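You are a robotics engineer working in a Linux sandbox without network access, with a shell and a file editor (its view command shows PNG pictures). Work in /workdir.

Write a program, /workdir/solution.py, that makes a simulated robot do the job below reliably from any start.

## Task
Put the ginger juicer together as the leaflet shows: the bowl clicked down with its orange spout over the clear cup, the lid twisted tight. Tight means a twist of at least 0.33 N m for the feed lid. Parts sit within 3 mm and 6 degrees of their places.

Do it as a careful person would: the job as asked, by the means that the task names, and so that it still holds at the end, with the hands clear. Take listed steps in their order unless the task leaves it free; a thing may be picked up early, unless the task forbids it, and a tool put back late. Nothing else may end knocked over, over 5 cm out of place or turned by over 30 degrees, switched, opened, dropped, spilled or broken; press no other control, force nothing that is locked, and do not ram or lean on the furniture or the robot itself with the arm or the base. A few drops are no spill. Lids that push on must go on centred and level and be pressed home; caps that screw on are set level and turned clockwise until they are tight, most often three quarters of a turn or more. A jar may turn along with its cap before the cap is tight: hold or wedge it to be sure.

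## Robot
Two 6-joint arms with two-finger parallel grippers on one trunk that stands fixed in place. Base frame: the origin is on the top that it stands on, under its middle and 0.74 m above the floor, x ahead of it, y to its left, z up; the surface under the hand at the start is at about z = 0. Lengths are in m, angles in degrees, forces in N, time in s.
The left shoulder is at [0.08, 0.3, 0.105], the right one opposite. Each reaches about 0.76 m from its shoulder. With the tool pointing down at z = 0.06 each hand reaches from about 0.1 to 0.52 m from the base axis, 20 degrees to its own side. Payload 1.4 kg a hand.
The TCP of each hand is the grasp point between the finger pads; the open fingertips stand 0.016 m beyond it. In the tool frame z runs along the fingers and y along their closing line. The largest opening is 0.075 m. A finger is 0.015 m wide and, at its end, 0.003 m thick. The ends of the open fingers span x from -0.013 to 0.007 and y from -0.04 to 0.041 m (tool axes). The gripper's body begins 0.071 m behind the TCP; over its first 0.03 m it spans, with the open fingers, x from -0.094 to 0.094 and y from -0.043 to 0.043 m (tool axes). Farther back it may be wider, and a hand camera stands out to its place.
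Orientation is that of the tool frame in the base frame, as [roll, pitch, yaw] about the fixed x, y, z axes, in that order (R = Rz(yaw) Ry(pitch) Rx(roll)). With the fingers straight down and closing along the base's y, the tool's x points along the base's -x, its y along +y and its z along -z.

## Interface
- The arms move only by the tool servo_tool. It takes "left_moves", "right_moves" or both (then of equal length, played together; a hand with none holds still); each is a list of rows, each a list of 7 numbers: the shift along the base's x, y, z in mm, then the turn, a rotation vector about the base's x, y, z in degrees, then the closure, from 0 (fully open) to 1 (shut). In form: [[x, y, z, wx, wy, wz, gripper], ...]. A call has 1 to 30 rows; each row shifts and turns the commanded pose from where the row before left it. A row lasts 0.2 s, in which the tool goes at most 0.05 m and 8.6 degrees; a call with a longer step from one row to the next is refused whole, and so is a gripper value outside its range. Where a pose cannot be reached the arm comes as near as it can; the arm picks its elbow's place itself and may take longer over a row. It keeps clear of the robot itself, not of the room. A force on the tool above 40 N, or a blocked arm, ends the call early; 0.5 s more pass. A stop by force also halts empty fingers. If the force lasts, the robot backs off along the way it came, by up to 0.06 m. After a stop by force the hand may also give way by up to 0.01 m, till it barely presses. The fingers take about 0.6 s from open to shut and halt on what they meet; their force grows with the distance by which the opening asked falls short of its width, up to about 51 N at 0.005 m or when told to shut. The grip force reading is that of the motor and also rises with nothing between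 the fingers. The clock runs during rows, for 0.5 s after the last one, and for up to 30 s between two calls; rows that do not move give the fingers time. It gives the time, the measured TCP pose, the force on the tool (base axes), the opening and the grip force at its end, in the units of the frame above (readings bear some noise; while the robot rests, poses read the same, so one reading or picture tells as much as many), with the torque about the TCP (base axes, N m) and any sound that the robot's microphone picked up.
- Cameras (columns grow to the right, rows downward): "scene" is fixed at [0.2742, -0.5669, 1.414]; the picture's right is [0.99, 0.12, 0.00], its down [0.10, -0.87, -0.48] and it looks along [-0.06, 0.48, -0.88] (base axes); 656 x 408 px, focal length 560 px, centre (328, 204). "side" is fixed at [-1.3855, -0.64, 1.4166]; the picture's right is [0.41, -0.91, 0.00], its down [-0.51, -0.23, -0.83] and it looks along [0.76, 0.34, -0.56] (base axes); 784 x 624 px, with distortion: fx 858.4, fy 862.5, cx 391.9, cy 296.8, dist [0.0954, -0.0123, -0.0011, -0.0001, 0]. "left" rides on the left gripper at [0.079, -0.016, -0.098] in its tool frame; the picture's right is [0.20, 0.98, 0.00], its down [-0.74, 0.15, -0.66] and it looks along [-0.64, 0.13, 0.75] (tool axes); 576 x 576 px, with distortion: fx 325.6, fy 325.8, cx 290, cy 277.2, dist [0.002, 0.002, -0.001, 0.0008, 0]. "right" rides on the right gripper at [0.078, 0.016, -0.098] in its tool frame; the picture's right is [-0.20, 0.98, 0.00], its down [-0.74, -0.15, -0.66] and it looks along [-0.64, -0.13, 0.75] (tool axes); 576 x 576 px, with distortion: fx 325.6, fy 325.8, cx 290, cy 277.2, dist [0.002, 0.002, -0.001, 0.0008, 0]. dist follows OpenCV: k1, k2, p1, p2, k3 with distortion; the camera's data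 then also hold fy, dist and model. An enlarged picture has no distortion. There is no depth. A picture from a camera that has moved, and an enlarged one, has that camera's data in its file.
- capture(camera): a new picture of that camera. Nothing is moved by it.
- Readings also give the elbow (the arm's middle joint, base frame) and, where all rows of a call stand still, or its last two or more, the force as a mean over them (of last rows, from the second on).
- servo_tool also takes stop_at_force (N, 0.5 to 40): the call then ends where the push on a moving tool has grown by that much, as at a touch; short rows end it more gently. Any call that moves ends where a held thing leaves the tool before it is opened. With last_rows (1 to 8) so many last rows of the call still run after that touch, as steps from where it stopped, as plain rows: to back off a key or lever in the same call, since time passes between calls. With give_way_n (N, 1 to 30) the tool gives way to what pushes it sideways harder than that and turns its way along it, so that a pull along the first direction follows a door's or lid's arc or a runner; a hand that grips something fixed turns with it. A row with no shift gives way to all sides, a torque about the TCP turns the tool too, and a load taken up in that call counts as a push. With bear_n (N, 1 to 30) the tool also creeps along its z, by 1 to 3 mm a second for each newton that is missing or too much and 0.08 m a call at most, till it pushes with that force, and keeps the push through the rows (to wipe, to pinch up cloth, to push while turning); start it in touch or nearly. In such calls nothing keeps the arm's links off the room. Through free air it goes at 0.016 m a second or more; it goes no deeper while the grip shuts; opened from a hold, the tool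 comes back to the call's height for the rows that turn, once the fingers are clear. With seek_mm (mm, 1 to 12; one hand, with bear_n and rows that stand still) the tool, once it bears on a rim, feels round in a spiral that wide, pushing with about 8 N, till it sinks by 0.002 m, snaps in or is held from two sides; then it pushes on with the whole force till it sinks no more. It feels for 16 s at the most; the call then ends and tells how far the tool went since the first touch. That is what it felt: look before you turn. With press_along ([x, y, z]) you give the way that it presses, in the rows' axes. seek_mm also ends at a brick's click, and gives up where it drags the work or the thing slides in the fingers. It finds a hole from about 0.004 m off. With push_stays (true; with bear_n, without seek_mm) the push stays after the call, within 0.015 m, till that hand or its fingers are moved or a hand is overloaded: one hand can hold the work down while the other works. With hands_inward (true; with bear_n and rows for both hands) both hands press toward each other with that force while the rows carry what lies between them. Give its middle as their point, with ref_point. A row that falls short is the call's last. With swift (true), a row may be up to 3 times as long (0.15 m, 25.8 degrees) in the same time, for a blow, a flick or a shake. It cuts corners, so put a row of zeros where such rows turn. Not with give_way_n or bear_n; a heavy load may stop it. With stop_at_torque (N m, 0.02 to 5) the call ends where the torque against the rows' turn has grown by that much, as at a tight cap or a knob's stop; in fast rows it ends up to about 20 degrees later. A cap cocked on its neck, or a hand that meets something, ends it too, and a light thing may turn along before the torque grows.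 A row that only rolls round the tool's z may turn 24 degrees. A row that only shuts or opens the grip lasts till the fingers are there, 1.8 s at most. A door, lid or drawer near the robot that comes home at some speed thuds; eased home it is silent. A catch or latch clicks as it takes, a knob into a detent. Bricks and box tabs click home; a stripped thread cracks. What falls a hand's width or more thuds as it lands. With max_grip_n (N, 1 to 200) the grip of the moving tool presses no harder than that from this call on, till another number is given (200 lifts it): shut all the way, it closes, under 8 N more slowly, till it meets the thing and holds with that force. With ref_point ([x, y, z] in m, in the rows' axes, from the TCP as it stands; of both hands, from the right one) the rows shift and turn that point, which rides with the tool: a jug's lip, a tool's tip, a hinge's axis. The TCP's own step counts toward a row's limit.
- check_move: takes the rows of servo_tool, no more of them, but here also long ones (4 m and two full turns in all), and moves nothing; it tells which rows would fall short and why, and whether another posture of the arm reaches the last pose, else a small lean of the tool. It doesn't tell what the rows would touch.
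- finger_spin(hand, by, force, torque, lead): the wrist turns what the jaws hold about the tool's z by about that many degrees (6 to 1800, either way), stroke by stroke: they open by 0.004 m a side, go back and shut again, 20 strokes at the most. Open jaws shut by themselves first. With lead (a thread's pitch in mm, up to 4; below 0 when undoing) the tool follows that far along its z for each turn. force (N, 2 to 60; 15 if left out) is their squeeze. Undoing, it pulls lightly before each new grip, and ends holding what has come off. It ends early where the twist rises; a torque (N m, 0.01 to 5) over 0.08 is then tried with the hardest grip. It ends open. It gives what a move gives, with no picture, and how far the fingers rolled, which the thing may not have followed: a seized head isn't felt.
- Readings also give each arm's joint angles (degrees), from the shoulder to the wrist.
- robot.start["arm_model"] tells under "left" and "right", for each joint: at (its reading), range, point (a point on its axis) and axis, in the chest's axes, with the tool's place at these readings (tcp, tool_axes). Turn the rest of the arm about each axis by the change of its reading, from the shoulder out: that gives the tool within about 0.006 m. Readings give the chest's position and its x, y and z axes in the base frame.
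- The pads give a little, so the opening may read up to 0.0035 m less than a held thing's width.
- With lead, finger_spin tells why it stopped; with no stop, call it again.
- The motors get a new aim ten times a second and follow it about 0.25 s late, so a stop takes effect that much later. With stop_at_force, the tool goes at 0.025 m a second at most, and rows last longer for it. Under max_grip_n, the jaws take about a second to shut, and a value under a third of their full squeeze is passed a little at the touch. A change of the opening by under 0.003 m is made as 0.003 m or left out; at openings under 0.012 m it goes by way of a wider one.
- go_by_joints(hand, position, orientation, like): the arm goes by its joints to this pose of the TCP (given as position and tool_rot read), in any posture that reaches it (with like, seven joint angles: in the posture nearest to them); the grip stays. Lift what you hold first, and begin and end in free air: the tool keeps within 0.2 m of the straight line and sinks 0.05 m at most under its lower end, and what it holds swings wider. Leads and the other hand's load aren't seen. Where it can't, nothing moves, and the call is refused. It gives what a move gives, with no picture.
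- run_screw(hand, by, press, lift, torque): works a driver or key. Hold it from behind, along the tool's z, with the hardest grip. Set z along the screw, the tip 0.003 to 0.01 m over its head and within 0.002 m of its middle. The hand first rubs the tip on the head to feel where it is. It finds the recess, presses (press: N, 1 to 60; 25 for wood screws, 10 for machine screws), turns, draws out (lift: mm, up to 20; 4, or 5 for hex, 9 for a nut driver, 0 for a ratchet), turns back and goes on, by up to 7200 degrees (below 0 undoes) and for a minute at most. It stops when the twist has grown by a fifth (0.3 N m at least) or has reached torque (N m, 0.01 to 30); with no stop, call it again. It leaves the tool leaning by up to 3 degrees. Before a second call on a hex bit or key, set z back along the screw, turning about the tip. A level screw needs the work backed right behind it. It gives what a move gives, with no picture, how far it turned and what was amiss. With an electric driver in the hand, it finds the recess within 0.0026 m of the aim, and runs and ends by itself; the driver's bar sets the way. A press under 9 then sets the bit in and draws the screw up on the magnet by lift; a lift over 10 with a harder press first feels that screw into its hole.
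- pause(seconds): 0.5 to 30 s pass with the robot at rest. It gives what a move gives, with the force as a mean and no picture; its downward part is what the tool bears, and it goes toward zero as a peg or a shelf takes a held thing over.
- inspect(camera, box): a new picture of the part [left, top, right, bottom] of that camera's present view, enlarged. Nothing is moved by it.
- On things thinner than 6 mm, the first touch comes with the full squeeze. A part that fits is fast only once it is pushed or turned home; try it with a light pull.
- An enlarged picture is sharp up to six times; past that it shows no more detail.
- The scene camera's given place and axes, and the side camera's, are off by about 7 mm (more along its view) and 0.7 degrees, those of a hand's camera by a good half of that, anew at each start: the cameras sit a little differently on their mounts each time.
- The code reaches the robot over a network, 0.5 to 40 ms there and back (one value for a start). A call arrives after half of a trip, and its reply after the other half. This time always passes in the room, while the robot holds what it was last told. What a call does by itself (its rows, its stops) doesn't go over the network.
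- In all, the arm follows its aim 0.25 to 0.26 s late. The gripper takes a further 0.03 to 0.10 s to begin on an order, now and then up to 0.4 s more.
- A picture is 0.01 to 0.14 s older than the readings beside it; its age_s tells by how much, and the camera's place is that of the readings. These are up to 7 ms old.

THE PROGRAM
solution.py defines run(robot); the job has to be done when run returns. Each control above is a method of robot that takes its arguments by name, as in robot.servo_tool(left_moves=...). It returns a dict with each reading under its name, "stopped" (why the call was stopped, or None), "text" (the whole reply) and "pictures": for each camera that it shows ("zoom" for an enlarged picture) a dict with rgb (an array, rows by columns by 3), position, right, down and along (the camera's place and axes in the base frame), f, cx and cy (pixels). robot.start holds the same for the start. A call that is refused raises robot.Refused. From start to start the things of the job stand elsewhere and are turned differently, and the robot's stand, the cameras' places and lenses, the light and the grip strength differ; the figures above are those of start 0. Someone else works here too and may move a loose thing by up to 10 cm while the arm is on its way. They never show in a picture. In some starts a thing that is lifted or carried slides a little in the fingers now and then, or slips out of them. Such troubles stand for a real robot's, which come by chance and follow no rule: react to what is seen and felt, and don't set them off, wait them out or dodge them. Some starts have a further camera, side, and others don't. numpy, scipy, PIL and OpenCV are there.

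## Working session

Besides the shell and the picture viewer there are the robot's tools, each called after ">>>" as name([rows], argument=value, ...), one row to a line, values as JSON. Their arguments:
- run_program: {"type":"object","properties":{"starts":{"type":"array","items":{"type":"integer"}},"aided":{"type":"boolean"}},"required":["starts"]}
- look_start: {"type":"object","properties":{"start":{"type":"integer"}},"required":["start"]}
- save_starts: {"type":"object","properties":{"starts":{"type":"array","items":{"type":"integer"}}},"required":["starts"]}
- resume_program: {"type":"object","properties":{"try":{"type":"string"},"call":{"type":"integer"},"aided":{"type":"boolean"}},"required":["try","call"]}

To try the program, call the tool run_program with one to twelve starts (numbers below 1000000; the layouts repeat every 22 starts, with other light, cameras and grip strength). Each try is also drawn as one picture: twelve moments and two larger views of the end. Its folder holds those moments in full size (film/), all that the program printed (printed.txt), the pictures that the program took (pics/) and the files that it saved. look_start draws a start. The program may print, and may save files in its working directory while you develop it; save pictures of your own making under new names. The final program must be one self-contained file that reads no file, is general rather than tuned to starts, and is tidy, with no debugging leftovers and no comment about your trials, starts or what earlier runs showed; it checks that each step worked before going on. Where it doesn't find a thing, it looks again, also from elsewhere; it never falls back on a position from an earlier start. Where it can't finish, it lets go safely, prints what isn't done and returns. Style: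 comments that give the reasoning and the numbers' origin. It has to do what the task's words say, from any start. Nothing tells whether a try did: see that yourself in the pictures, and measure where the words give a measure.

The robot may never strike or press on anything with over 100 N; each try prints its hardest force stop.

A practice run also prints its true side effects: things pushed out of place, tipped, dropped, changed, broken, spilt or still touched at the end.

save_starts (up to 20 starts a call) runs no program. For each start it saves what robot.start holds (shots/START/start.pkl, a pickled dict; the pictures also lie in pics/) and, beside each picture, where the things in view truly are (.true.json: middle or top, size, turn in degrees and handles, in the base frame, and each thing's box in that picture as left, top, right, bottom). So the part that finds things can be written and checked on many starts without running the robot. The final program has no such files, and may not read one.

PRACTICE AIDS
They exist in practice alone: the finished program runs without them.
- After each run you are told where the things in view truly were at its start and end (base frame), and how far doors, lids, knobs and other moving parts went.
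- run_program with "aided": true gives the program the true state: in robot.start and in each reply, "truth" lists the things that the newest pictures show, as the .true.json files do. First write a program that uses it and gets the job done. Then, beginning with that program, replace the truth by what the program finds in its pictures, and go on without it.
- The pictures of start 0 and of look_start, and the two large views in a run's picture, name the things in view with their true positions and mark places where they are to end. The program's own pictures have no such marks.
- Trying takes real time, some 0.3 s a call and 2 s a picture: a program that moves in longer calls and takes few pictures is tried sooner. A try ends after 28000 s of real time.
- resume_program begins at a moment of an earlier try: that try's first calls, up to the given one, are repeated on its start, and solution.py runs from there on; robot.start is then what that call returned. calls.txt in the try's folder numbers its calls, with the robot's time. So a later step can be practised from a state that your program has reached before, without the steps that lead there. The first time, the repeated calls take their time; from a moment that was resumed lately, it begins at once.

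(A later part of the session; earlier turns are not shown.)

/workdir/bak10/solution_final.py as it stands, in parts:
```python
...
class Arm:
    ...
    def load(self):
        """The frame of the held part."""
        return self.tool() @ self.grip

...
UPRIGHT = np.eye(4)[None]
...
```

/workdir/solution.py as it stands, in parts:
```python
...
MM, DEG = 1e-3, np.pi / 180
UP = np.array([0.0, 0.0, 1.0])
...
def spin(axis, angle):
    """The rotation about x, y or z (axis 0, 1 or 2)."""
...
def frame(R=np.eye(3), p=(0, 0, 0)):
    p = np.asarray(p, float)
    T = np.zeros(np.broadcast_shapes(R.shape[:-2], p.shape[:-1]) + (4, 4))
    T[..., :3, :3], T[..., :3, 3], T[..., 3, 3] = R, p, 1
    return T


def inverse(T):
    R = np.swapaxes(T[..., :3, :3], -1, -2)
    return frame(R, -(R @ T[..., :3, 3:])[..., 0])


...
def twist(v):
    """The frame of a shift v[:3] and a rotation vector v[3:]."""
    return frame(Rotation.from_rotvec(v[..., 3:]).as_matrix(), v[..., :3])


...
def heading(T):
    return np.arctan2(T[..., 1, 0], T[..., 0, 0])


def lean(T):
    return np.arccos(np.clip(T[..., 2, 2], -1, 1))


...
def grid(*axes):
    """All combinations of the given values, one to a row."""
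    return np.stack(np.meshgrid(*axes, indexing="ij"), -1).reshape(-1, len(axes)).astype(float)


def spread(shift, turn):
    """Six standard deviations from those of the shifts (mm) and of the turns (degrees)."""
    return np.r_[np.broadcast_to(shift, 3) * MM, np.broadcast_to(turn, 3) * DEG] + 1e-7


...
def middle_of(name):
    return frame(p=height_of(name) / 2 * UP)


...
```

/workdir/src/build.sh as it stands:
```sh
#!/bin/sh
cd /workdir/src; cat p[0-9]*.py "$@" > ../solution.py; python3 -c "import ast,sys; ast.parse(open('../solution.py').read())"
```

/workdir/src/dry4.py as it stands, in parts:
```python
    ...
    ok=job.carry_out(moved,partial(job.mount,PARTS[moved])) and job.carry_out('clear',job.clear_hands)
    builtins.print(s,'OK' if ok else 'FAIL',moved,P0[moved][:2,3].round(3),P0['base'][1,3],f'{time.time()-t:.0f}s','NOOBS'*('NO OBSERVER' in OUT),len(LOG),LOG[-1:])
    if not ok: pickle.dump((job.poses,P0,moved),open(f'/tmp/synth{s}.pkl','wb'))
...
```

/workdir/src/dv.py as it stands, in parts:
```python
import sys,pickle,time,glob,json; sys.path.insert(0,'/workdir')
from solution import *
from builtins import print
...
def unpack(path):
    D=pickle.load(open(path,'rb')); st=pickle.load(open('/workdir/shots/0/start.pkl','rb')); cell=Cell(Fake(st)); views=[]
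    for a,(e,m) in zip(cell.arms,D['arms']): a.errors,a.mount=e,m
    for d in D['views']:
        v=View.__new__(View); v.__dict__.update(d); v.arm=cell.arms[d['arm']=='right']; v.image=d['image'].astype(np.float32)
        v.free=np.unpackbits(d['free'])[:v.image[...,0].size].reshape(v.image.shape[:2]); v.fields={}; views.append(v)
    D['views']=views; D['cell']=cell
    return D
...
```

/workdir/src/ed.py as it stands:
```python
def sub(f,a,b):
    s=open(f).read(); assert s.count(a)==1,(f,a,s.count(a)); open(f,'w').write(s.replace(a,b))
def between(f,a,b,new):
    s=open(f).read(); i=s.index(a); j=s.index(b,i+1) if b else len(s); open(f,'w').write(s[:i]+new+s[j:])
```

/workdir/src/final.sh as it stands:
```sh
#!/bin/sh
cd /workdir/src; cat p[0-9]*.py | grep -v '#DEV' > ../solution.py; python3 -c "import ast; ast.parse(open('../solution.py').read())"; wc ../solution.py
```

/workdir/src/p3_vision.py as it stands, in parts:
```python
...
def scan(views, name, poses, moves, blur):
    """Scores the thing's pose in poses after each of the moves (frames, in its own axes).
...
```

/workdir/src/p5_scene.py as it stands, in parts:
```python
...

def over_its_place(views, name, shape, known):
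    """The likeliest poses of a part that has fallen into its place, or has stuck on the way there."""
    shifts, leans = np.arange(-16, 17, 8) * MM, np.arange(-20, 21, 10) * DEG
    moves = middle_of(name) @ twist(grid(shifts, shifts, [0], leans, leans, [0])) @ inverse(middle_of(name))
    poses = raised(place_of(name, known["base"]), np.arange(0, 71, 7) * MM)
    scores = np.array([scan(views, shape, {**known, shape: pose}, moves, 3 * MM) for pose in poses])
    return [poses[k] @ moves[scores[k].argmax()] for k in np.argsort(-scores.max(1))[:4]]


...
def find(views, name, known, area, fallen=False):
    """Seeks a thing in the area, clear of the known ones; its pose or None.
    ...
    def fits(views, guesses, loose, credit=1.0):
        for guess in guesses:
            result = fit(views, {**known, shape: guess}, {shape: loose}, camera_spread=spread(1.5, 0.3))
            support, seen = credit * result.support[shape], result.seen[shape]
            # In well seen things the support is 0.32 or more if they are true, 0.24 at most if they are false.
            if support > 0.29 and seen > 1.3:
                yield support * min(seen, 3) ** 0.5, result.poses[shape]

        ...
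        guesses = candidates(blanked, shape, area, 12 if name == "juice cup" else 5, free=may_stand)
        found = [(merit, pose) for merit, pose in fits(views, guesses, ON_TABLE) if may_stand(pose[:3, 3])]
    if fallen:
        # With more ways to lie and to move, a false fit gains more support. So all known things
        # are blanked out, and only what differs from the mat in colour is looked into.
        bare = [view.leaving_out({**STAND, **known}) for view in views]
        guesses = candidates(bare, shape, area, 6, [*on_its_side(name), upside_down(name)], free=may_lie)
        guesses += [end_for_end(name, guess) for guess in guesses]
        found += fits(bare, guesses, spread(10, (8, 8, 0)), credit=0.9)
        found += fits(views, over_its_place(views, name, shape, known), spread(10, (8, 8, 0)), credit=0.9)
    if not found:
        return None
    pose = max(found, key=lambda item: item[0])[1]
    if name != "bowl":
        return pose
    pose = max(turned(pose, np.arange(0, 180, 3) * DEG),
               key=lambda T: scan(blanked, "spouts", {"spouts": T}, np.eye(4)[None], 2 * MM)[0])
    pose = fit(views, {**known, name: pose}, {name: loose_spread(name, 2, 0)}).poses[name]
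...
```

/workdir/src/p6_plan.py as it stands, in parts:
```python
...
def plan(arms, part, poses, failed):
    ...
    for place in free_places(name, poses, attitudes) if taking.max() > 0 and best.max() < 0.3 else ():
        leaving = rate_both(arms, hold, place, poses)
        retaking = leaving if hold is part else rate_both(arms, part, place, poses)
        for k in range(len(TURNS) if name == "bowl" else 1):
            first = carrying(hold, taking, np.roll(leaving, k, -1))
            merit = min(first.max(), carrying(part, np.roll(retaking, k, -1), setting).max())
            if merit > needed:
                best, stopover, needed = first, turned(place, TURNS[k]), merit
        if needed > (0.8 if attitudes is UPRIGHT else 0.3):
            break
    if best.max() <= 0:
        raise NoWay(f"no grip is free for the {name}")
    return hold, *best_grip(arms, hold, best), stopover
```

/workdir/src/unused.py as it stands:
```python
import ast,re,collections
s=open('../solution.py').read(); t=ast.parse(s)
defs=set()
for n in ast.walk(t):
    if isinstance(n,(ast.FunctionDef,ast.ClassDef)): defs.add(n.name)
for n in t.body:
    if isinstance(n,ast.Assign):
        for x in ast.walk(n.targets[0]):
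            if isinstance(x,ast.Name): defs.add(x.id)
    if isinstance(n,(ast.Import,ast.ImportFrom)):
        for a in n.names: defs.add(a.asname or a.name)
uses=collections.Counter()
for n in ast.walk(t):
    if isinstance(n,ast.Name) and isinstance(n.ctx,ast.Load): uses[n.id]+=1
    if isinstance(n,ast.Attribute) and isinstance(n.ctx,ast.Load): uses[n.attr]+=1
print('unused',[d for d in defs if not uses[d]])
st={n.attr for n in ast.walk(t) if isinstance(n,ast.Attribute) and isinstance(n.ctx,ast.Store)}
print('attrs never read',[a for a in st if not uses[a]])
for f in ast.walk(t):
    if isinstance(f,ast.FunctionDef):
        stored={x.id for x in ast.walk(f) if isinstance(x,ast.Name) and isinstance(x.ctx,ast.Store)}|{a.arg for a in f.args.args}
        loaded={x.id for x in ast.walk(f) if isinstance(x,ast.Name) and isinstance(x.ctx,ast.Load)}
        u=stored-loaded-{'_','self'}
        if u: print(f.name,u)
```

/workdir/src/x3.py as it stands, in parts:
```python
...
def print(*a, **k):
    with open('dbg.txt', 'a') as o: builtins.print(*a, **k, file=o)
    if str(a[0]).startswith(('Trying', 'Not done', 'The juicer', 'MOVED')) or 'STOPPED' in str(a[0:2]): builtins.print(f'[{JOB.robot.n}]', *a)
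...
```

View /tmp/a.png

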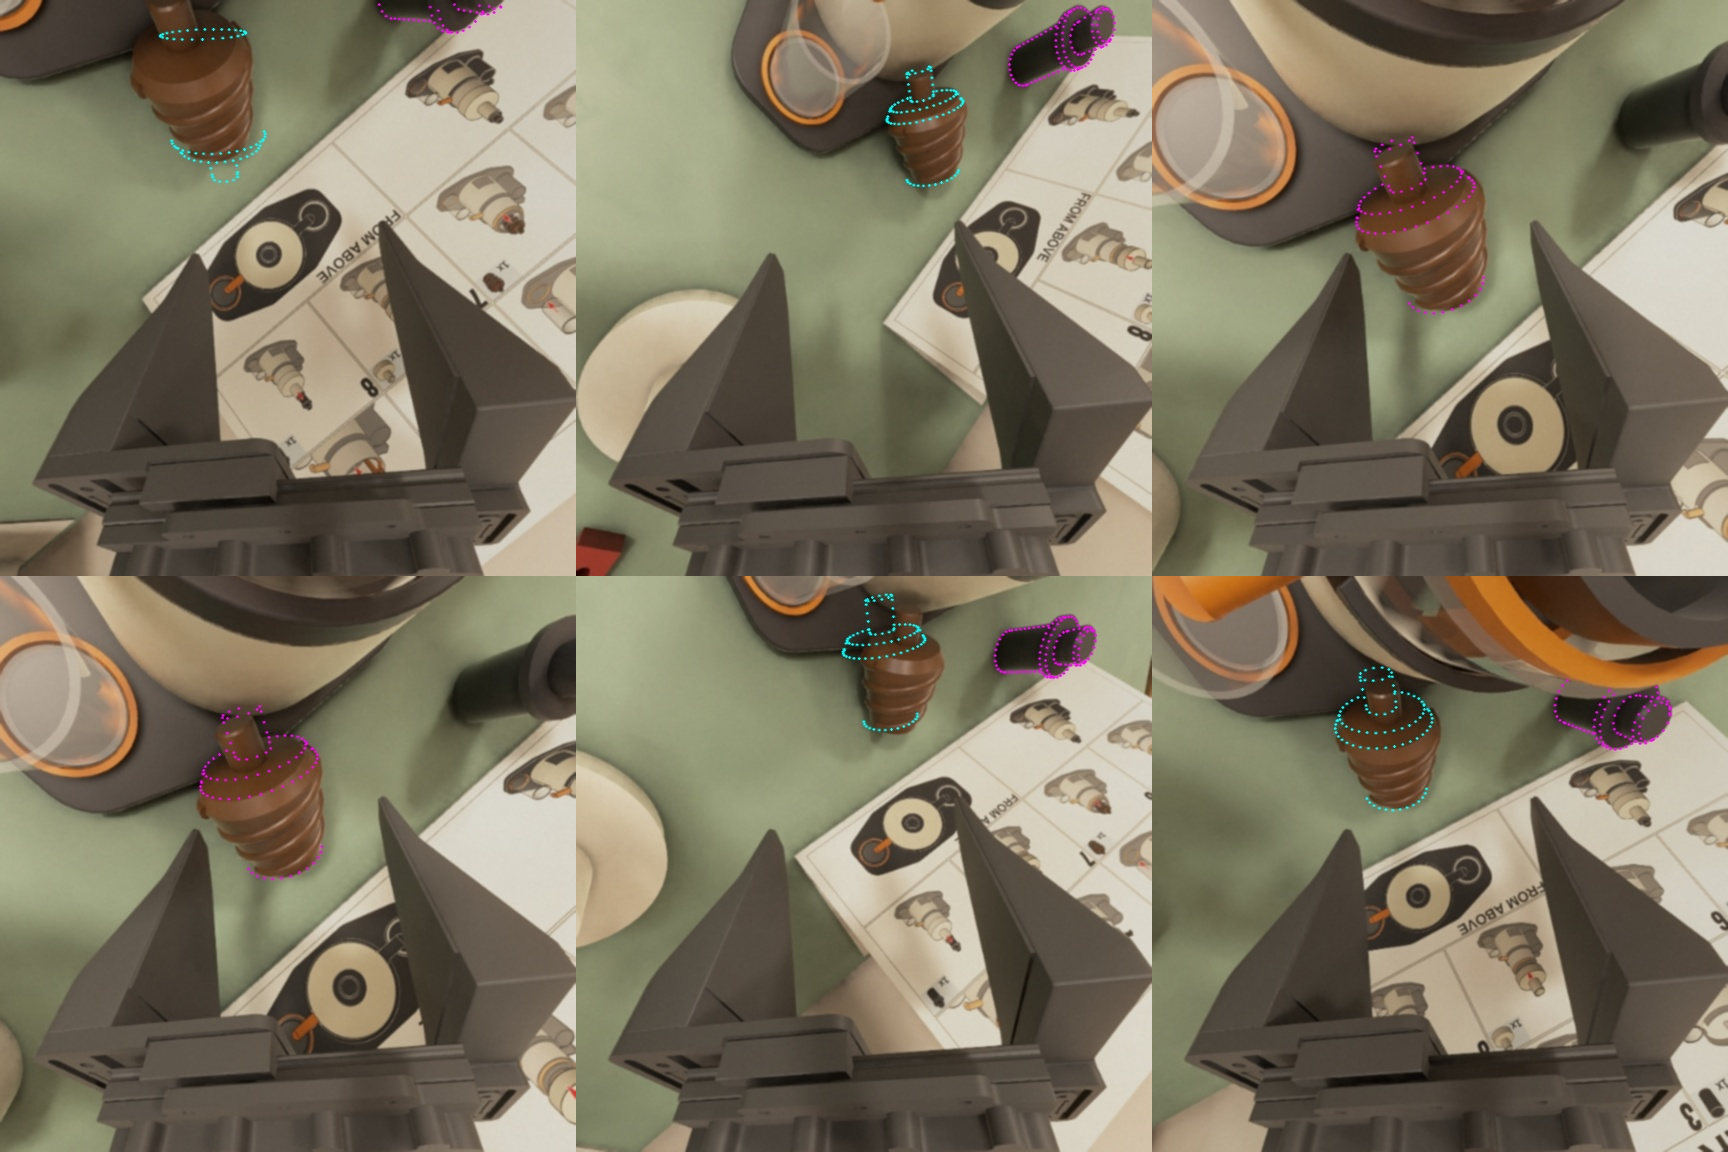

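```bash
cd /workdir/src; cat > /tmp/e.py <<'E'
from ed import *
sub('p5_scene.py','''        found += fits(bare, guesses, spread(10, (8, 8, 0)), credit=0.9)
''','''        guesses = [shaken(bare, shape, known, guess) for guess in guesses]
        found += fits(bare, guesses, spread(10, (8, 8, 0)), credit=0.9)
''')
sub('p5_scene.py','''def over_its_place(''','''def shaken(views, shape, known, pose):
    """The likeliest pose near a guess at a fallen part, which may be propped up on the base's plate."""
    shifts, leans, middle = np.arange(-8, 9, 4) * MM, np.arange(-18, 19, 6) * DEG, frame(p=35 * MM * UP)
    moves = middle @ twist(grid(shifts, shifts, shifts, leans, leans, [0])) @ inverse(middle)
    return pose @ moves[scan(views, shape, {**known, shape: pose}, moves, 2 * MM).argmax()]


def over_its_place(''')
E
PYTHONPATH=. python3 /tmp/e.py; cat p[0-9]*.py > /tmp/sol_new.py; sed -n '/^def scan/,/^def fit/p' p3_vision.py; cat > t41.py <<'E'
import sys,importlib.util
spec=importlib.util.spec_from_file_location('solution',sys.argv[1]); m=importlib.util.module_from_spec(spec); sys.modules['solution']=m; spec.loader.exec_module(m)
from dv import *
import solution as S
_fit=S.fit; LOG=[]
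def fit_(views,poses,loose,*a,**k):
    r=_fit(views,poses,loose,*a,**k); n=list(loose)[0]; LOG.append((r.support[n],r.seen[n],lean(r.poses[n])/DEG)); return r
S.fit=fit_
for f in sys.argv[2:]:
    D=unpack(f); t=time.time(); LOG.clear(); name=D['name']
    p=find(D['views'],name,D['poses'],D['area'],True); b=D['poses']['base']; R=spin(2,heading(b)+np.pi/2)
    tr=D['truth'].get(name); tb=D['truth'].get('base')
    true=(np.subtract(tr[1]['centre'],[*tb[1]['centre'][:2],0])/MM,tr[1]['tilt'],tr[0]) if tr and tb else None
    print(f[8:],name,len(D['views']),None if p is None else ((R.T@((p@middle_of(name))-b)[:3,3]/MM).round(0),(R.T@p[:3,2]).round(2),round(lean(p)/DEG)),'true',true,f'{time.time()-t:.0f}s',[tuple(np.round(x,2).tolist()) for x in sorted(LOG)[::-1][:3]],flush=True)
E
export OMP_NUM_THREADS=1 OPENBLAS_NUM_THREADS=1; (timeout 100 python3 t41.py /tmp/sol_new.py ../runs/059*/find_04*.pkl > /tmp/o1 2>&1 & timeout 100 python3 t41.py /tmp/sol_new.py ../runs/059*/find_0532.pkl ../runs/059*/find_0564.pkl ../runs/059*/find_0547.pkl > /tmp/o2 2>&1; wait); cat /tmp/o1 /tmp/o2; ls ../runs/*/find_*.pkl | wc -l
```

```text
def scan(views, name, poses, moves, blur):
    """Scores the thing's pose in poses after each of the moves (frames, in its own axes).

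    blur (m) is how far an edge may be off and still count. The score is the mean agreement of
    the edges in view, pulled toward 0 where less than one whole outline is seen.
    """
    total, seen = np.zeros(len(moves)), np.zeros(len(moves))
    for view in views:
        camera = view.camera
        to_camera = inverse(camera) @ poses[name]
        middle = carry(to_camera, np.array([[0, 0, 40 * MM]]))[0]
        if middle[2] < 0.3 * length(middle):
            continue
        points, tangents, _, worth = outline(name, poses, camera, 10 * MM)
        if len(points) == 0:
            continue
        T = to_camera @ moves
        value, shown = view.agreement(carry(T, points), tangents @ np.swapaxes(T[:, :3, :3], 1, 2),
                                      blur * view.focal[0] / middle[2])
        total += (value * shown) @ worth / worth.sum()
        seen += shown @ worth / worth.sum()
    return total / (seen + 0.3)


@dataclass
class Fit:
    poses: dict        # of all things, the fitted ones updated
    support: dict      # for each thing, the share of its edges in view that the pictures bear out
    seen: dict         # for each thing, how many whole outlines the pictures show
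    information: dict  # for each fitted thing, the inverse covariance of its twist


def fit(views, poses, loose, anchors=(), reach=4 * MM, camera_spread=spread(1.0, 0.2)):
059_start161/find_0415.pkl auger 3 (array([111., -63.,  34.]), array([ 0.87, -0.49,  0.03]), 88) true (array([ 91., -64.,  37.]), 66, 415) 4s [(0.63, 1.02, 63.11), (0.44, 0.78, 94.62), (0.37, 1.06, 60.71)]
059_start161/find_0433.pkl auger 4 (array([ 89., -64.,  35.]), array([-0.87,  0.2 ,  0.44]), 64) true (array([ 91., -64.,  37.]), 66, 433) 5s [(0.51, 2.5, 63.76), (0.51, 0.19, 22.93), (0.41, 1.97, 81.31)]
059_start161/find_0532.pkl auger 4 (array([ 90., -64.,  35.]), array([-0.88,  0.19,  0.43]), 64) true (array([ 91., -64.,  37.]), 66, 532) 5s [(0.53, 2.34, 64.37), (0.39, 0.82, 12.49), (0.28, 1.24, 7.37)]
059_start161/find_0564.pkl auger 4 (array([ 88., -65.,  38.]), array([-0.87,  0.2 ,  0.45]), 63) true (array([ 91., -64.,  37.]), 66, 564) 5s [(0.54, 2.2, 63.25), (0.42, 2.3, 60.62), (0.39, 2.49, 98.98)]
059_start161/find_0547.pkl auger 8 (array([ 80., -70.,  31.]), array([-0.98,  0.16,  0.12]), 83) true (array([ 91., -64.,  37.]), 66, 547) 10s [(0.39, 2.45, 82.87), (0.32, 3.52, 57.45), (0.28, 4.11, 100.07)]
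90
```

```bash
cd /workdir/src; cat > /tmp/e.py <<'E'
from ed import *
sub('p6_plan.py','''        if needed > (0.8 if attitudes is UPRIGHT else 0.3):''','''        if needed > (0.8 if attitudes is UPRIGHT else min(0.3, taking.max())):''')
E
PYTHONPATH=. python3 /tmp/e.py; cat p[0-9]*.py > /tmp/sol_new.py; export OMP_NUM_THREADS=1 OPENBLAS_NUM_THREADS=1
python3 - <<'E' > /tmp/files
import glob,pickle
for f in sorted(glob.glob('../runs/*/find_*.pkl'))[::-1]:
    if '059_' in f: continue
    D=pickle.load(open(f,'rb'))
    if D['name']!='leaflet' and (D['area'][1]-D['area'][0]).max()<.3 and D['truth'].get(D['name']): print(f)
E
wc -l /tmp/files; F=$(head -30 /tmp/files); (timeout 200 python3 t41.py /tmp/sol_new.py $F > /tmp/o1 2>&1 & timeout 200 python3 t41.py ../bak10/solution_final.py $F > /tmp/o2 2>&1; wait); paste -d'\n' /tmp/o2 /tmp/o1 | sed 's/array//g; s/  */ /g' | cut -c1-215
```

```text
68 /tmp/files
047_start134/find_0198.pkl bowl 4 (([ 19., 271., 34.]), ([-0., -0., 1.]), 0) true (([ 19., 272., 33.]), 0, 198) 9s [(0.52, 3.36, 0.0), (0.49, 3.3, 0.0), (0.43, 3.27, 175.68)]
047_start134/find_0198.pkl bowl 4 (([ 19., 271., 34.]), ([-0., -0., 1.]), 0) true (([ 19., 272., 33.]), 0, 198) 14s [(0.52, 3.36, 0.0), (0.49, 3.3, 0.0), (0.46, 3.28, 174.53)]
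046_start127/find_0600.pkl pusher 3 (([-190., -104., 41.]), ([-0., 0., 1.]), 0) true (([-188., -102., 42.]), 0, 600) 3s [(0.62, 3.0, 0.0), (0.25, 2.96, 175.58), (0.25, 2.96, 175.69)]
046_start127/find_0600.pkl pusher 3 (([-190., -104., 41.]), ([-0., 0., 1.]), 0) true (([-188., -102., 42.]), 0, 600) 5s [(0.62, 3.0, 0.0), (0.26, 2.98, 173.18), (0.24, 2.97, 174.95)]
046_start126/find_0156.pkl pulp cup 3 (([-117., -143., 25.]), ([ 0.93, -0.38, 0.03]), 88) true (([-116., -144., 27.]), 88, 156) 3s [(0.74, 2.85, 88.29), (0.43, 2.91, 92.78), (0.38, 1.29, 24.2)]
046_start126/find_0156.pkl pulp cup 3 (([-117., -143., 25.]), ([ 0.93, -0.38, 0.03]), 88) true (([-116., -144., 27.]), 88, 156) 4s [(0.74, 2.85, 88.28), (0.58, 2.83, 87.65), (0.43, 2.9, 92.37)]
045_start123/find_0208.pkl bowl 4 (([150., 240., 33.]), ([-0., -0., 1.]), 0) true (([148., 241., 33.]), 0, 208) 8s [(0.36, 3.83, 0.0), (0.34, 3.84, 0.0), (0.29, 3.86, 178.17)]
045_start123/find_0208.pkl bowl 4 (([150., 240., 33.]), ([-0., -0., 1.]), 0) true (([148., 241., 33.]), 0, 208) 13s [(0.36, 3.83, 0.0), (0.34, 3.84, 0.0), (0.29, 3.86, 175.33)]
045_start122/find_0133.pkl auger 4 (([ -59., -305., 41.]), ([-0., 0., 1.]), 0) true (([ -57., -305., 41.]), 0, 133) 4s [(0.51, 3.98, 0.0), (0.39, 0.25, 2.5), (0.34, 0.34, 4.98)]
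045_start122/find_0133.pkl auger 4 (([ -59., -305., 41.]), ([-0., 0., 1.]), 0) true (([ -57., -305., 41.]), 0, 133) 5s [(0.51, 3.98, 0.0), (0.39, 0.25, 2.5), (0.35, 3.43, 168.82)]
045_start119/find_0194.pkl bowl 4 (([106., 300., 36.]), ([-0., -0., 1.]), 0) true (([106., 302., 33.]), 0, 194) 8s [(0.43, 3.97, 0.0), (0.41, 3.98, 0.0), (0.37, 3.94, 175.24)]
045_start119/find_0194.pkl bowl 4 (([106., 300., 36.]), ([-0., -0., 1.]), 0) true (([106., 302., 33.]), 0, 194) 13s [(0.43, 3.97, 0.0), (0.41, 3.98, 0.0), (0.36, 3.95, 175.51)]
044_start115/find_0103.pkl juice cup 4 (([-224., -66., 40.]), ([ 0., -0., 1.]), 0) true (([-223., -67., 40.]), 0, 103) 5s [(0.61, 3.0, 0.0), (0.37, 2.87, 178.69), (0.37, 2.87, 178.71)]
044_start115/find_0103.pkl juice cup 4 (([-224., -66., 40.]), ([ 0., -0., 1.]), 0) true (([-223., -67., 40.]), 0, 103) 8s [(0.61, 3.0, 0.0), (0.37, 2.87, 178.69), (0.37, 2.87, 178.71)]
044_start114/find_0104.pkl juice cup 4 (([-76., 235., 40.]), ([-0., -0., 1.]), 0) true (([-75., 235., 40.]), 0, 103) 4s [(0.52, 1.0, 21.31), (0.51, 2.75, 0.0), (0.37, 1.86, 26.67)]
044_start114/find_0104.pkl juice cup 4 (([-76., 235., 40.]), ([-0., -0., 1.]), 0) true (([-75., 235., 40.]), 0, 103) 7s [(0.52, 1.0, 21.31), (0.51, 2.75, 0.0), (0.39, 2.54, 176.59)]
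044_start113/find_0154.pkl pulp cup 4 (([-161., -244., 40.]), ([0., 0., 1.]), 0) true (([-160., -243., 40.]), 0, 154) 4s [(0.61, 3.59, 0.0), (0.57, 1.0, 23.64), (0.56, 1.0, 23.5)]
044_start113/find_0154.pkl pulp cup 4 (([-161., -244., 40.]), ([0., 0., 1.]), 0) true (([-160., -243., 40.]), 0, 154) 6s [(0.61, 3.59, 0.0), (0.57, 1.0, 23.64), (0.56, 1.0, 23.5)]
044_start112/find_0108.pkl juice cup 4 (([-207., -208., 40.]), ([0., 0., 1.]), 0) true (([-205., -209., 40.]), 0, 108) 6s [(0.57, 3.2, 0.0), (0.39, 1.61, 5.81), (0.39, 3.13, 177.47)]
044_start112/find_0108.pkl juice cup 4 (([-207., -208., 40.]), ([0., 0., 1.]), 0) true (([-205., -209., 40.]), 0, 108) 8s [(0.57, 3.2, 0.0), (0.39, 1.61, 5.81), (0.39, 3.13, 177.4)]
042_start101/find_0556.pkl strainer 3 (([ 18., 285., 39.]), ([-0.41, -0.87, 0.27]), 74) true (([ 17., 285., 39.]), 74, 556) 5s [(0.61, 2.34, 74.32), (0.52, 0.47, 19.66), (0.34, 0.39, 33.34)]
042_start101/find_0556.pkl strainer 3 (([ 17., 285., 39.]), ([-0.41, -0.87, 0.27]), 74) true (([ 17., 285., 39.]), 74, 556) 7s [(0.61, 2.34, 74.32), (0.52, 0.47, 19.66), (0.34, 0.39, 33.34)]
042_start101/find_0523.pkl strainer 6 (([-168., -196., 39.]), ([ 0.01, -0.01, -1. ]), 179) true (([-166., -196., 40.]), 180, 523) 9s [(0.58, 5.85, 179.27), (0.58, 5.85, 179.27), (0.15, 3.18, 22.68)]
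042_start101/find_0523.pkl strainer 6 (([-168., -196., 39.]), ([ 0.01, -0.01, -1. ]), 179) true (([-166., -196., 40.]), 180, 523) 13s [(0.58, 5.85, 179.28), (0.58, 5.85, 179.29), (0.31, 5.89, 165.15)]
041_start99/find_0203.pkl juice cup 3 (([-164., -77., 30.]), ([-0.85, -0.53, 0.06]), 87) true (([-163., -76., 27.]), 88, 203) 4s [(0.47, 2.48, 86.73), (0.36, 2.44, 93.13), (0.29, 2.49, 22.33)]
041_start99/find_0203.pkl juice cup 3 (([-164., -77., 30.]), ([-0.85, -0.53, 0.06]), 87) true (([-163., -76., 27.]), 88, 203) 5s [(0.47, 2.48, 86.73), (0.36, 2.44, 93.18), (0.33, 2.52, 61.2)]
041_start99/find_0191.pkl juice cup 3 (([-164., -77., 30.]), ([-0.85, -0.53, 0.04]), 88) true (([-163., -76., 27.]), 88, 191) 4s [(0.49, 2.45, 87.54), (0.37, 2.42, 93.14), (0.33, 2.31, 13.17)]
041_start99/find_0191.pkl juice cup 3 (([-164., -77., 30.]), ([-0.85, -0.53, 0.04]), 88) true (([-163., -76., 27.]), 88, 191) 5s [(0.49, 2.44, 87.55), (0.37, 2.43, 93.3), (0.33, 2.31, 13.17)]
041_start99/find_0180.pkl juice cup 3 (([-164., -78., 29.]), ([-0.85, -0.53, 0.04]), 88) true (([-163., -76., 27.]), 88, 180) 4s [(0.42, 2.14, 87.67), (0.34, 1.8, 2.49), (0.31, 1.87, 2.2)]
041_start99/find_0180.pkl juice cup 3 (([-164., -78., 29.]), ([-0.85, -0.53, 0.04]), 88) true (([-163., -76., 27.]), 88, 180) 6s [(0.42, 2.13, 87.53), (0.34, 1.8, 2.49), (0.31, 1.87, 2.2)]
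041_start99/find_0169.pkl juice cup 3 (([-164., -77., 29.]), ([-0.85, -0.52, 0.02]), 89) true (([-163., -76., 27.]), 88, 169) 4s [(0.45, 2.65, 88.78), (0.34, 2.6, 90.14), (0.28, 2.76, 82.63)]
041_start99/find_0169.pkl juice cup 3 (([-164., -77., 29.]), ([-0.85, -0.52, 0.02]), 89) true (([-163., -76., 27.]), 88, 169) 5s [(0.45, 2.65, 88.78), (0.34, 2.61, 92.28), (0.3, 2.7, 82.88)]
041_start99/find_0158.pkl juice cup 3 (([-165., -77., 31.]), ([-0.85, -0.53, 0. ]), 90) true (([-163., -76., 27.]), 88, 158) 4s [(0.49, 2.58, 89.84), (0.36, 1.62, 5.16), (0.36, 2.57, 90.8)]
041_start99/find_0158.pkl juice cup 3 (([-165., -77., 31.]), ([-0.85, -0.53, 0. ]), 90) true (([-163., -76., 27.]), 88, 158) 5s [(0.49, 2.58, 89.85), (0.36, 1.62, 5.16), (0.36, 2.57, 90.8)]
041_start99/find_0146.pkl juice cup 3 (([-165., -77., 28.]), ([-0.85, -0.53, 0.03]), 88) true (([-163., -76., 27.]), 88, 146) 3s [(0.65, 0.2, 9.22), (0.61, 0.24, 8.74), (0.5, 0.4, 6.31)]
041_start99/find_0146.pkl juice cup 3 (([-165., -77., 28.]), ([-0.85, -0.53, 0.03]), 88) true (([-163., -76., 27.]), 88, 146) 5s [(0.65, 0.2, 9.22), (0.61, 0.24, 8.74), (0.5, 0.4, 6.31)]
041_start99/find_0135.pkl juice cup 3 (([-166., -77., 29.]), ([-0.85, -0.53, 0.04]), 88) true (([-163., -76., 27.]), 88, 135) 3s [(0.49, 2.26, 87.59), (0.38, 2.25, 93.18), (0.31, 2.06, 10.23)]
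041_start99/find_0135.pkl juice cup 3 (([-166., -77., 29.]), ([-0.85, -0.53, 0.04]), 88) true (([-163., -76., 27.]), 88, 135) 5s [(0.49, 2.27, 87.64), (0.38, 2.24, 93.28), (0.33, 2.36, 75.24)]
041_start99/find_0124.pkl juice cup 3 (([-164., -77., 29.]), ([-0.85, -0.53, 0.04]), 87) true (([-163., -76., 27.]), 88, 124) 3s [(0.4, 2.54, 87.47), (0.35, 2.17, 6.36), (0.35, 2.14, 7.56)]
041_start99/find_0124.pkl juice cup 3 (([-164., -77., 29.]), ([-0.85, -0.53, 0.04]), 87) true (([-163., -76., 27.]), 88, 124) 5s [(0.4, 2.54, 87.48), (0.35, 2.17, 6.36), (0.35, 2.14, 7.56)]
041_start99/find_0112.pkl juice cup 3 (([-165., -80., 32.]), ([-0.87, -0.49, -0.03]), 92) true (([-163., -76., 27.]), 88, 112) 3s [(0.38, 1.97, 91.64), (0.33, 1.96, 89.47), (0.29, 1.53, 89.68)]
041_start99/find_0112.pkl juice cup 3 (([-166., -80., 32.]), ([-0.87, -0.49, -0.03]), 92) true (([-163., -76., 27.]), 88, 112) 5s [(0.39, 1.93, 91.75), (0.35, 1.9, 94.39), (0.31, 1.58, 88.9)]
041_start98/find_0494.pkl auger 3 (([ 120., -139., 41.]), ([-0., -0., 1.]), 0) true (([ 121., -138., 41.]), 0, 494) 2s [(0.48, 3.0, 0.0), (0.35, 3.0, 171.24), (0.35, 3.0, 171.17)]
041_start98/find_0494.pkl auger 3 (([ 120., -139., 41.]), ([-0., -0., 1.]), 0) true (([ 121., -138., 41.]), 0, 494) 4s [(0.48, 3.0, 0.0), (0.33, 3.0, 169.67), (0.33, 3.0, 169.33)]
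041_start98/find_0407.pkl strainer 3 (([ -58., -249., 40.]), ([0., 0., 1.]), 0) true (([ -56., -248., 40.]), 0, 407) 4s [(0.66, 2.68, 0.0), (0.15, 2.43, 171.69), (0.15, 2.7, 65.68)]
041_start98/find_0407.pkl strainer 3 (([ -58., -249., 40.]), ([0., 0., 1.]), 0) true (([ -56., -248., 40.]), 0, 407) 7s [(0.66, 2.68, 0.0), (0.2, 2.7, 157.33), (0.19, 2.49, 51.01)]
041_start98/find_0333.pkl cage 3 (([-51., 255., 35.]), ([ 0., -0., 1.]), 0) true (([-48., 256., 35.]), 0, 333) 6s [(0.66, 2.83, 0.0), (0.1, 2.94, 0.0), (0.1, 0.97, 89.66)]
041_start98/find_0333.pkl cage 3 (([-51., 255., 35.]), ([ 0., -0., 1.]), 0) true (([-48., 256., 35.]), 0, 333) 12s [(0.66, 2.83, 0.0), (0.2, 2.79, 151.15), (0.2, 2.79, 151.0)]
041_start98/find_0111.pkl juice cup 3 (([-156., 72., 40.]), ([-0., 0., 1.]), 0) true (([-155., 73., 40.]), 0, 111) 3s [(0.66, 2.88, 0.0), (0.32, 2.5, 179.37), (0.31, 2.13, 16.95)]
041_start98/find_0111.pkl juice cup 3 (([-156., 72., 40.]), ([-0., 0., 1.]), 0) true (([-155., 73., 40.]), 0, 111) 6s [(0.66, 2.88, 0.0), (0.36, 2.52, 179.02), (0.35, 2.5, 179.27)]
041_start97/find_0816.pkl pusher 3 (([-180., -228., 20.]), ([ 0.43, -0.9 , 0.1 ]), 84) true (([-178., -228., 23.]), 85, 816) 3s [(0.58, 2.91, 84.17), (0.32, 3.0, 95.51), (0.21, 2.95, 81.15)]
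041_start97/find_0816.pkl pusher 3 (([-180., -228., 20.]), ([ 0.43, -0.9 , 0.1 ]), 84) true (([-178., -228., 23.]), 85, 816) 5s [(0.58, 2.91, 84.16), (0.32, 3.0, 95.58), (0.17, 2.63, 168.1)]
041_start97/find_0609.pkl auger 3 (([105., -10., 41.]), ([-0., 0., 1.]), 0) true (([104., -11., 41.]), 0, 609) 2s [(0.4, 1.59, 173.79), (0.4, 1.59, 173.89), (0.39, 0.88, 75.77)]
041_start97/find_0609.pkl auger 3 (([105., -10., 41.]), ([-0., 0., 1.]), 0) true (([104., -11., 41.]), 0, 609) 4s [(0.45, 1.61, 158.26), (0.44, 1.64, 157.97), (0.4, 1.55, 110.82)]
041_start97/find_0480.pkl cage 3 (([-24., 208., 35.]), ([0., 0., 1.]), 0) true (([-23., 207., 35.]), 0, 480) 6s [(0.67, 2.67, 0.0), (0.61, 2.33, 179.85), (0.61, 2.33, 179.83)]

041_start97/find_0385.pkl bowl 3 (([102., 238., 34.]), ([ 0., -0., 1.]), 0) true (([101., 239., 33.]), 0, 385) 6s [(0.48, 2.86, 0.0), (0.44, 2.88, 0.0), (0.39, 2.83, 174.86)]

041_start97/find_0252.pkl juice cup 4 (([ -5., -353., 26.]), ([-0.47, -0.88, 0.05]), 87) true (([ -5., -353., 27.]), 88, 252) 4s [(0.45, 3.44, 87.38), (0.37, 3.39, 93.77), (0.3, 1.3, 9.93)]
```

```bash
cd /workdir/src; ./build.sh; export OMP_NUM_THREADS=1 OPENBLAS_NUM_THREADS=1; (timeout 100 python3 dry.py 12 7 13 2>&1 | cut -c1-120 & timeout 100 python3 dry.py 12 1 18 2>&1 | cut -c1-120; wait); ./final.sh; awk 'length>120' ../solution.py; python3 unused.py; grep -c DEV ../solution.py; diff ../bak10/solution_final.py ../solution.py; mkdir -p ../bak11; cp p[0-9]*.py ../bak11; cp ../solution.py ../bak11/solution_final.py
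```

```text
1 LEFT [] 22s juic r d0.34 e36 a94 s1.0 | pulp l d0.32 e34 a103 s1.0 | bowl r d0.41 e32 a89 s1.0 | cage r d0.35 e11 a113
18 LEFT [] 18s juic r d0.37 e41 a110 s1.0 | pulp l d0.36 e36 a82 s1.0 | bowl l d0.30 e19 a79 s1.0 | cage l d0.27 e19 a10
7 LEFT [] 20s juic r d0.32 e52 a94 s1.0 | pulp l d0.35 e45 a101 s1.0 | bowl l d0.33 e25 a91 s1.0 | cage l d0.29 e19 a108
13 LEFT [] 32s juic r d0.36 e43 a90 s1.0 | pulp l d0.34 e31 a102 s1.0 | bowl l d0.29 e25 a97 s1.0 | cage r d0.28 e23 a10
  1991  13846 105033 ../solution.py
unused ['run']
attrs never read []
hides {'eye'}
0
455,456c455,459
< BY_THE_FOOT = {name: replace(TIPPED[name], wall=0, tips=tips, opening=75, width=width, by_foot=True)
<                for name, tips, width in (("juice cup", 52, 53), ("pulp cup", 52, 53), ("strainer", 71, 59))}
---
> # Where its head cannot be got at, it is taken by its other end; the heavy auger nearly by its middle.
> BY_THE_FOOT = {name: replace(PARTS[name], wall=0, tips=tips, opening=75, width=width, tilt=tilt, by_foot=True)
>                for name, tips, width, tilt in (("juice cup", 52, 53, 130), ("pulp cup", 52, 53, 130),
>                                                ("strainer", 71, 59, 95), ("auger", 45, 55, 130),
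>                                                ("pusher", 55, 37, 95))}
870c873,874
<         return max(expected - 3.5 * MM, 1.2 * MM) < self.width < expected + 4 * MM
---
>         over = (12 if self.held.by_foot else 4) * MM  # most parts widen from the foot up; the auger has flights too
>         return max(expected - 3.5 * MM, 1.2 * MM) < self.width < expected + over
1063a1068,1074
> def shaken(views, shape, known, pose):
>     """The likeliest pose near a guess at a fallen part, which may be propped up on the base's plate."""
>     shifts, leans, middle = np.arange(-8, 9, 4) * MM, np.arange(-18, 19, 6) * DEG, frame(p=35 * MM * UP)
>     moves = middle @ twist(grid(shifts, shifts, shifts, leans, leans, [0])) @ inverse(middle)
>     return pose @ moves[scan(views, shape, {**known, shape: pose}, moves, 2 * MM).argmax()]
> 
> 
1132a1144
>         guesses = [shaken(bare, shape, known, guess) for guess in guesses]
1212a1225
> LEAST_MERIT = -0.1  # for setting down what is already in the hand; this still leaves a gap of 3.5 mm
1262c1275
<         good = np.flatnonzero(np.maximum(merit, least).min(1) > 0)
---
>         good = np.flatnonzero(np.maximum(merit, least).min(1) >= LEAST_MERIT)
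1340c1353
<         if needed > (0.8 if attitudes is UPRIGHT else 0.3):
---
>         if needed > (0.8 if attitudes is UPRIGHT else min(0.3, taking.max())):
1547d1559
< LEAST_MERIT = -0.1   # for setting down what is already in the hand; this still leaves a gap of 3.5 mm
1720c1732
<     def bring(self, arm, part, target, any_way_round):
---
>     def bring(self, arm, part, target, any_way_round, swing=0):
1722c1734
<         merit = within(self.rate_place(arm, part, target), part.swing)
---
>         merit = within(self.rate_place(arm, part, target), swing)
1820c1832
<         target = self.bring(arm, part, place_of(part.name, self.poses["base"]), part.name != "bowl")
---
>         target = self.bring(arm, part, place_of(part.name, self.poses["base"]), part.name != "bowl", part.swing)
```

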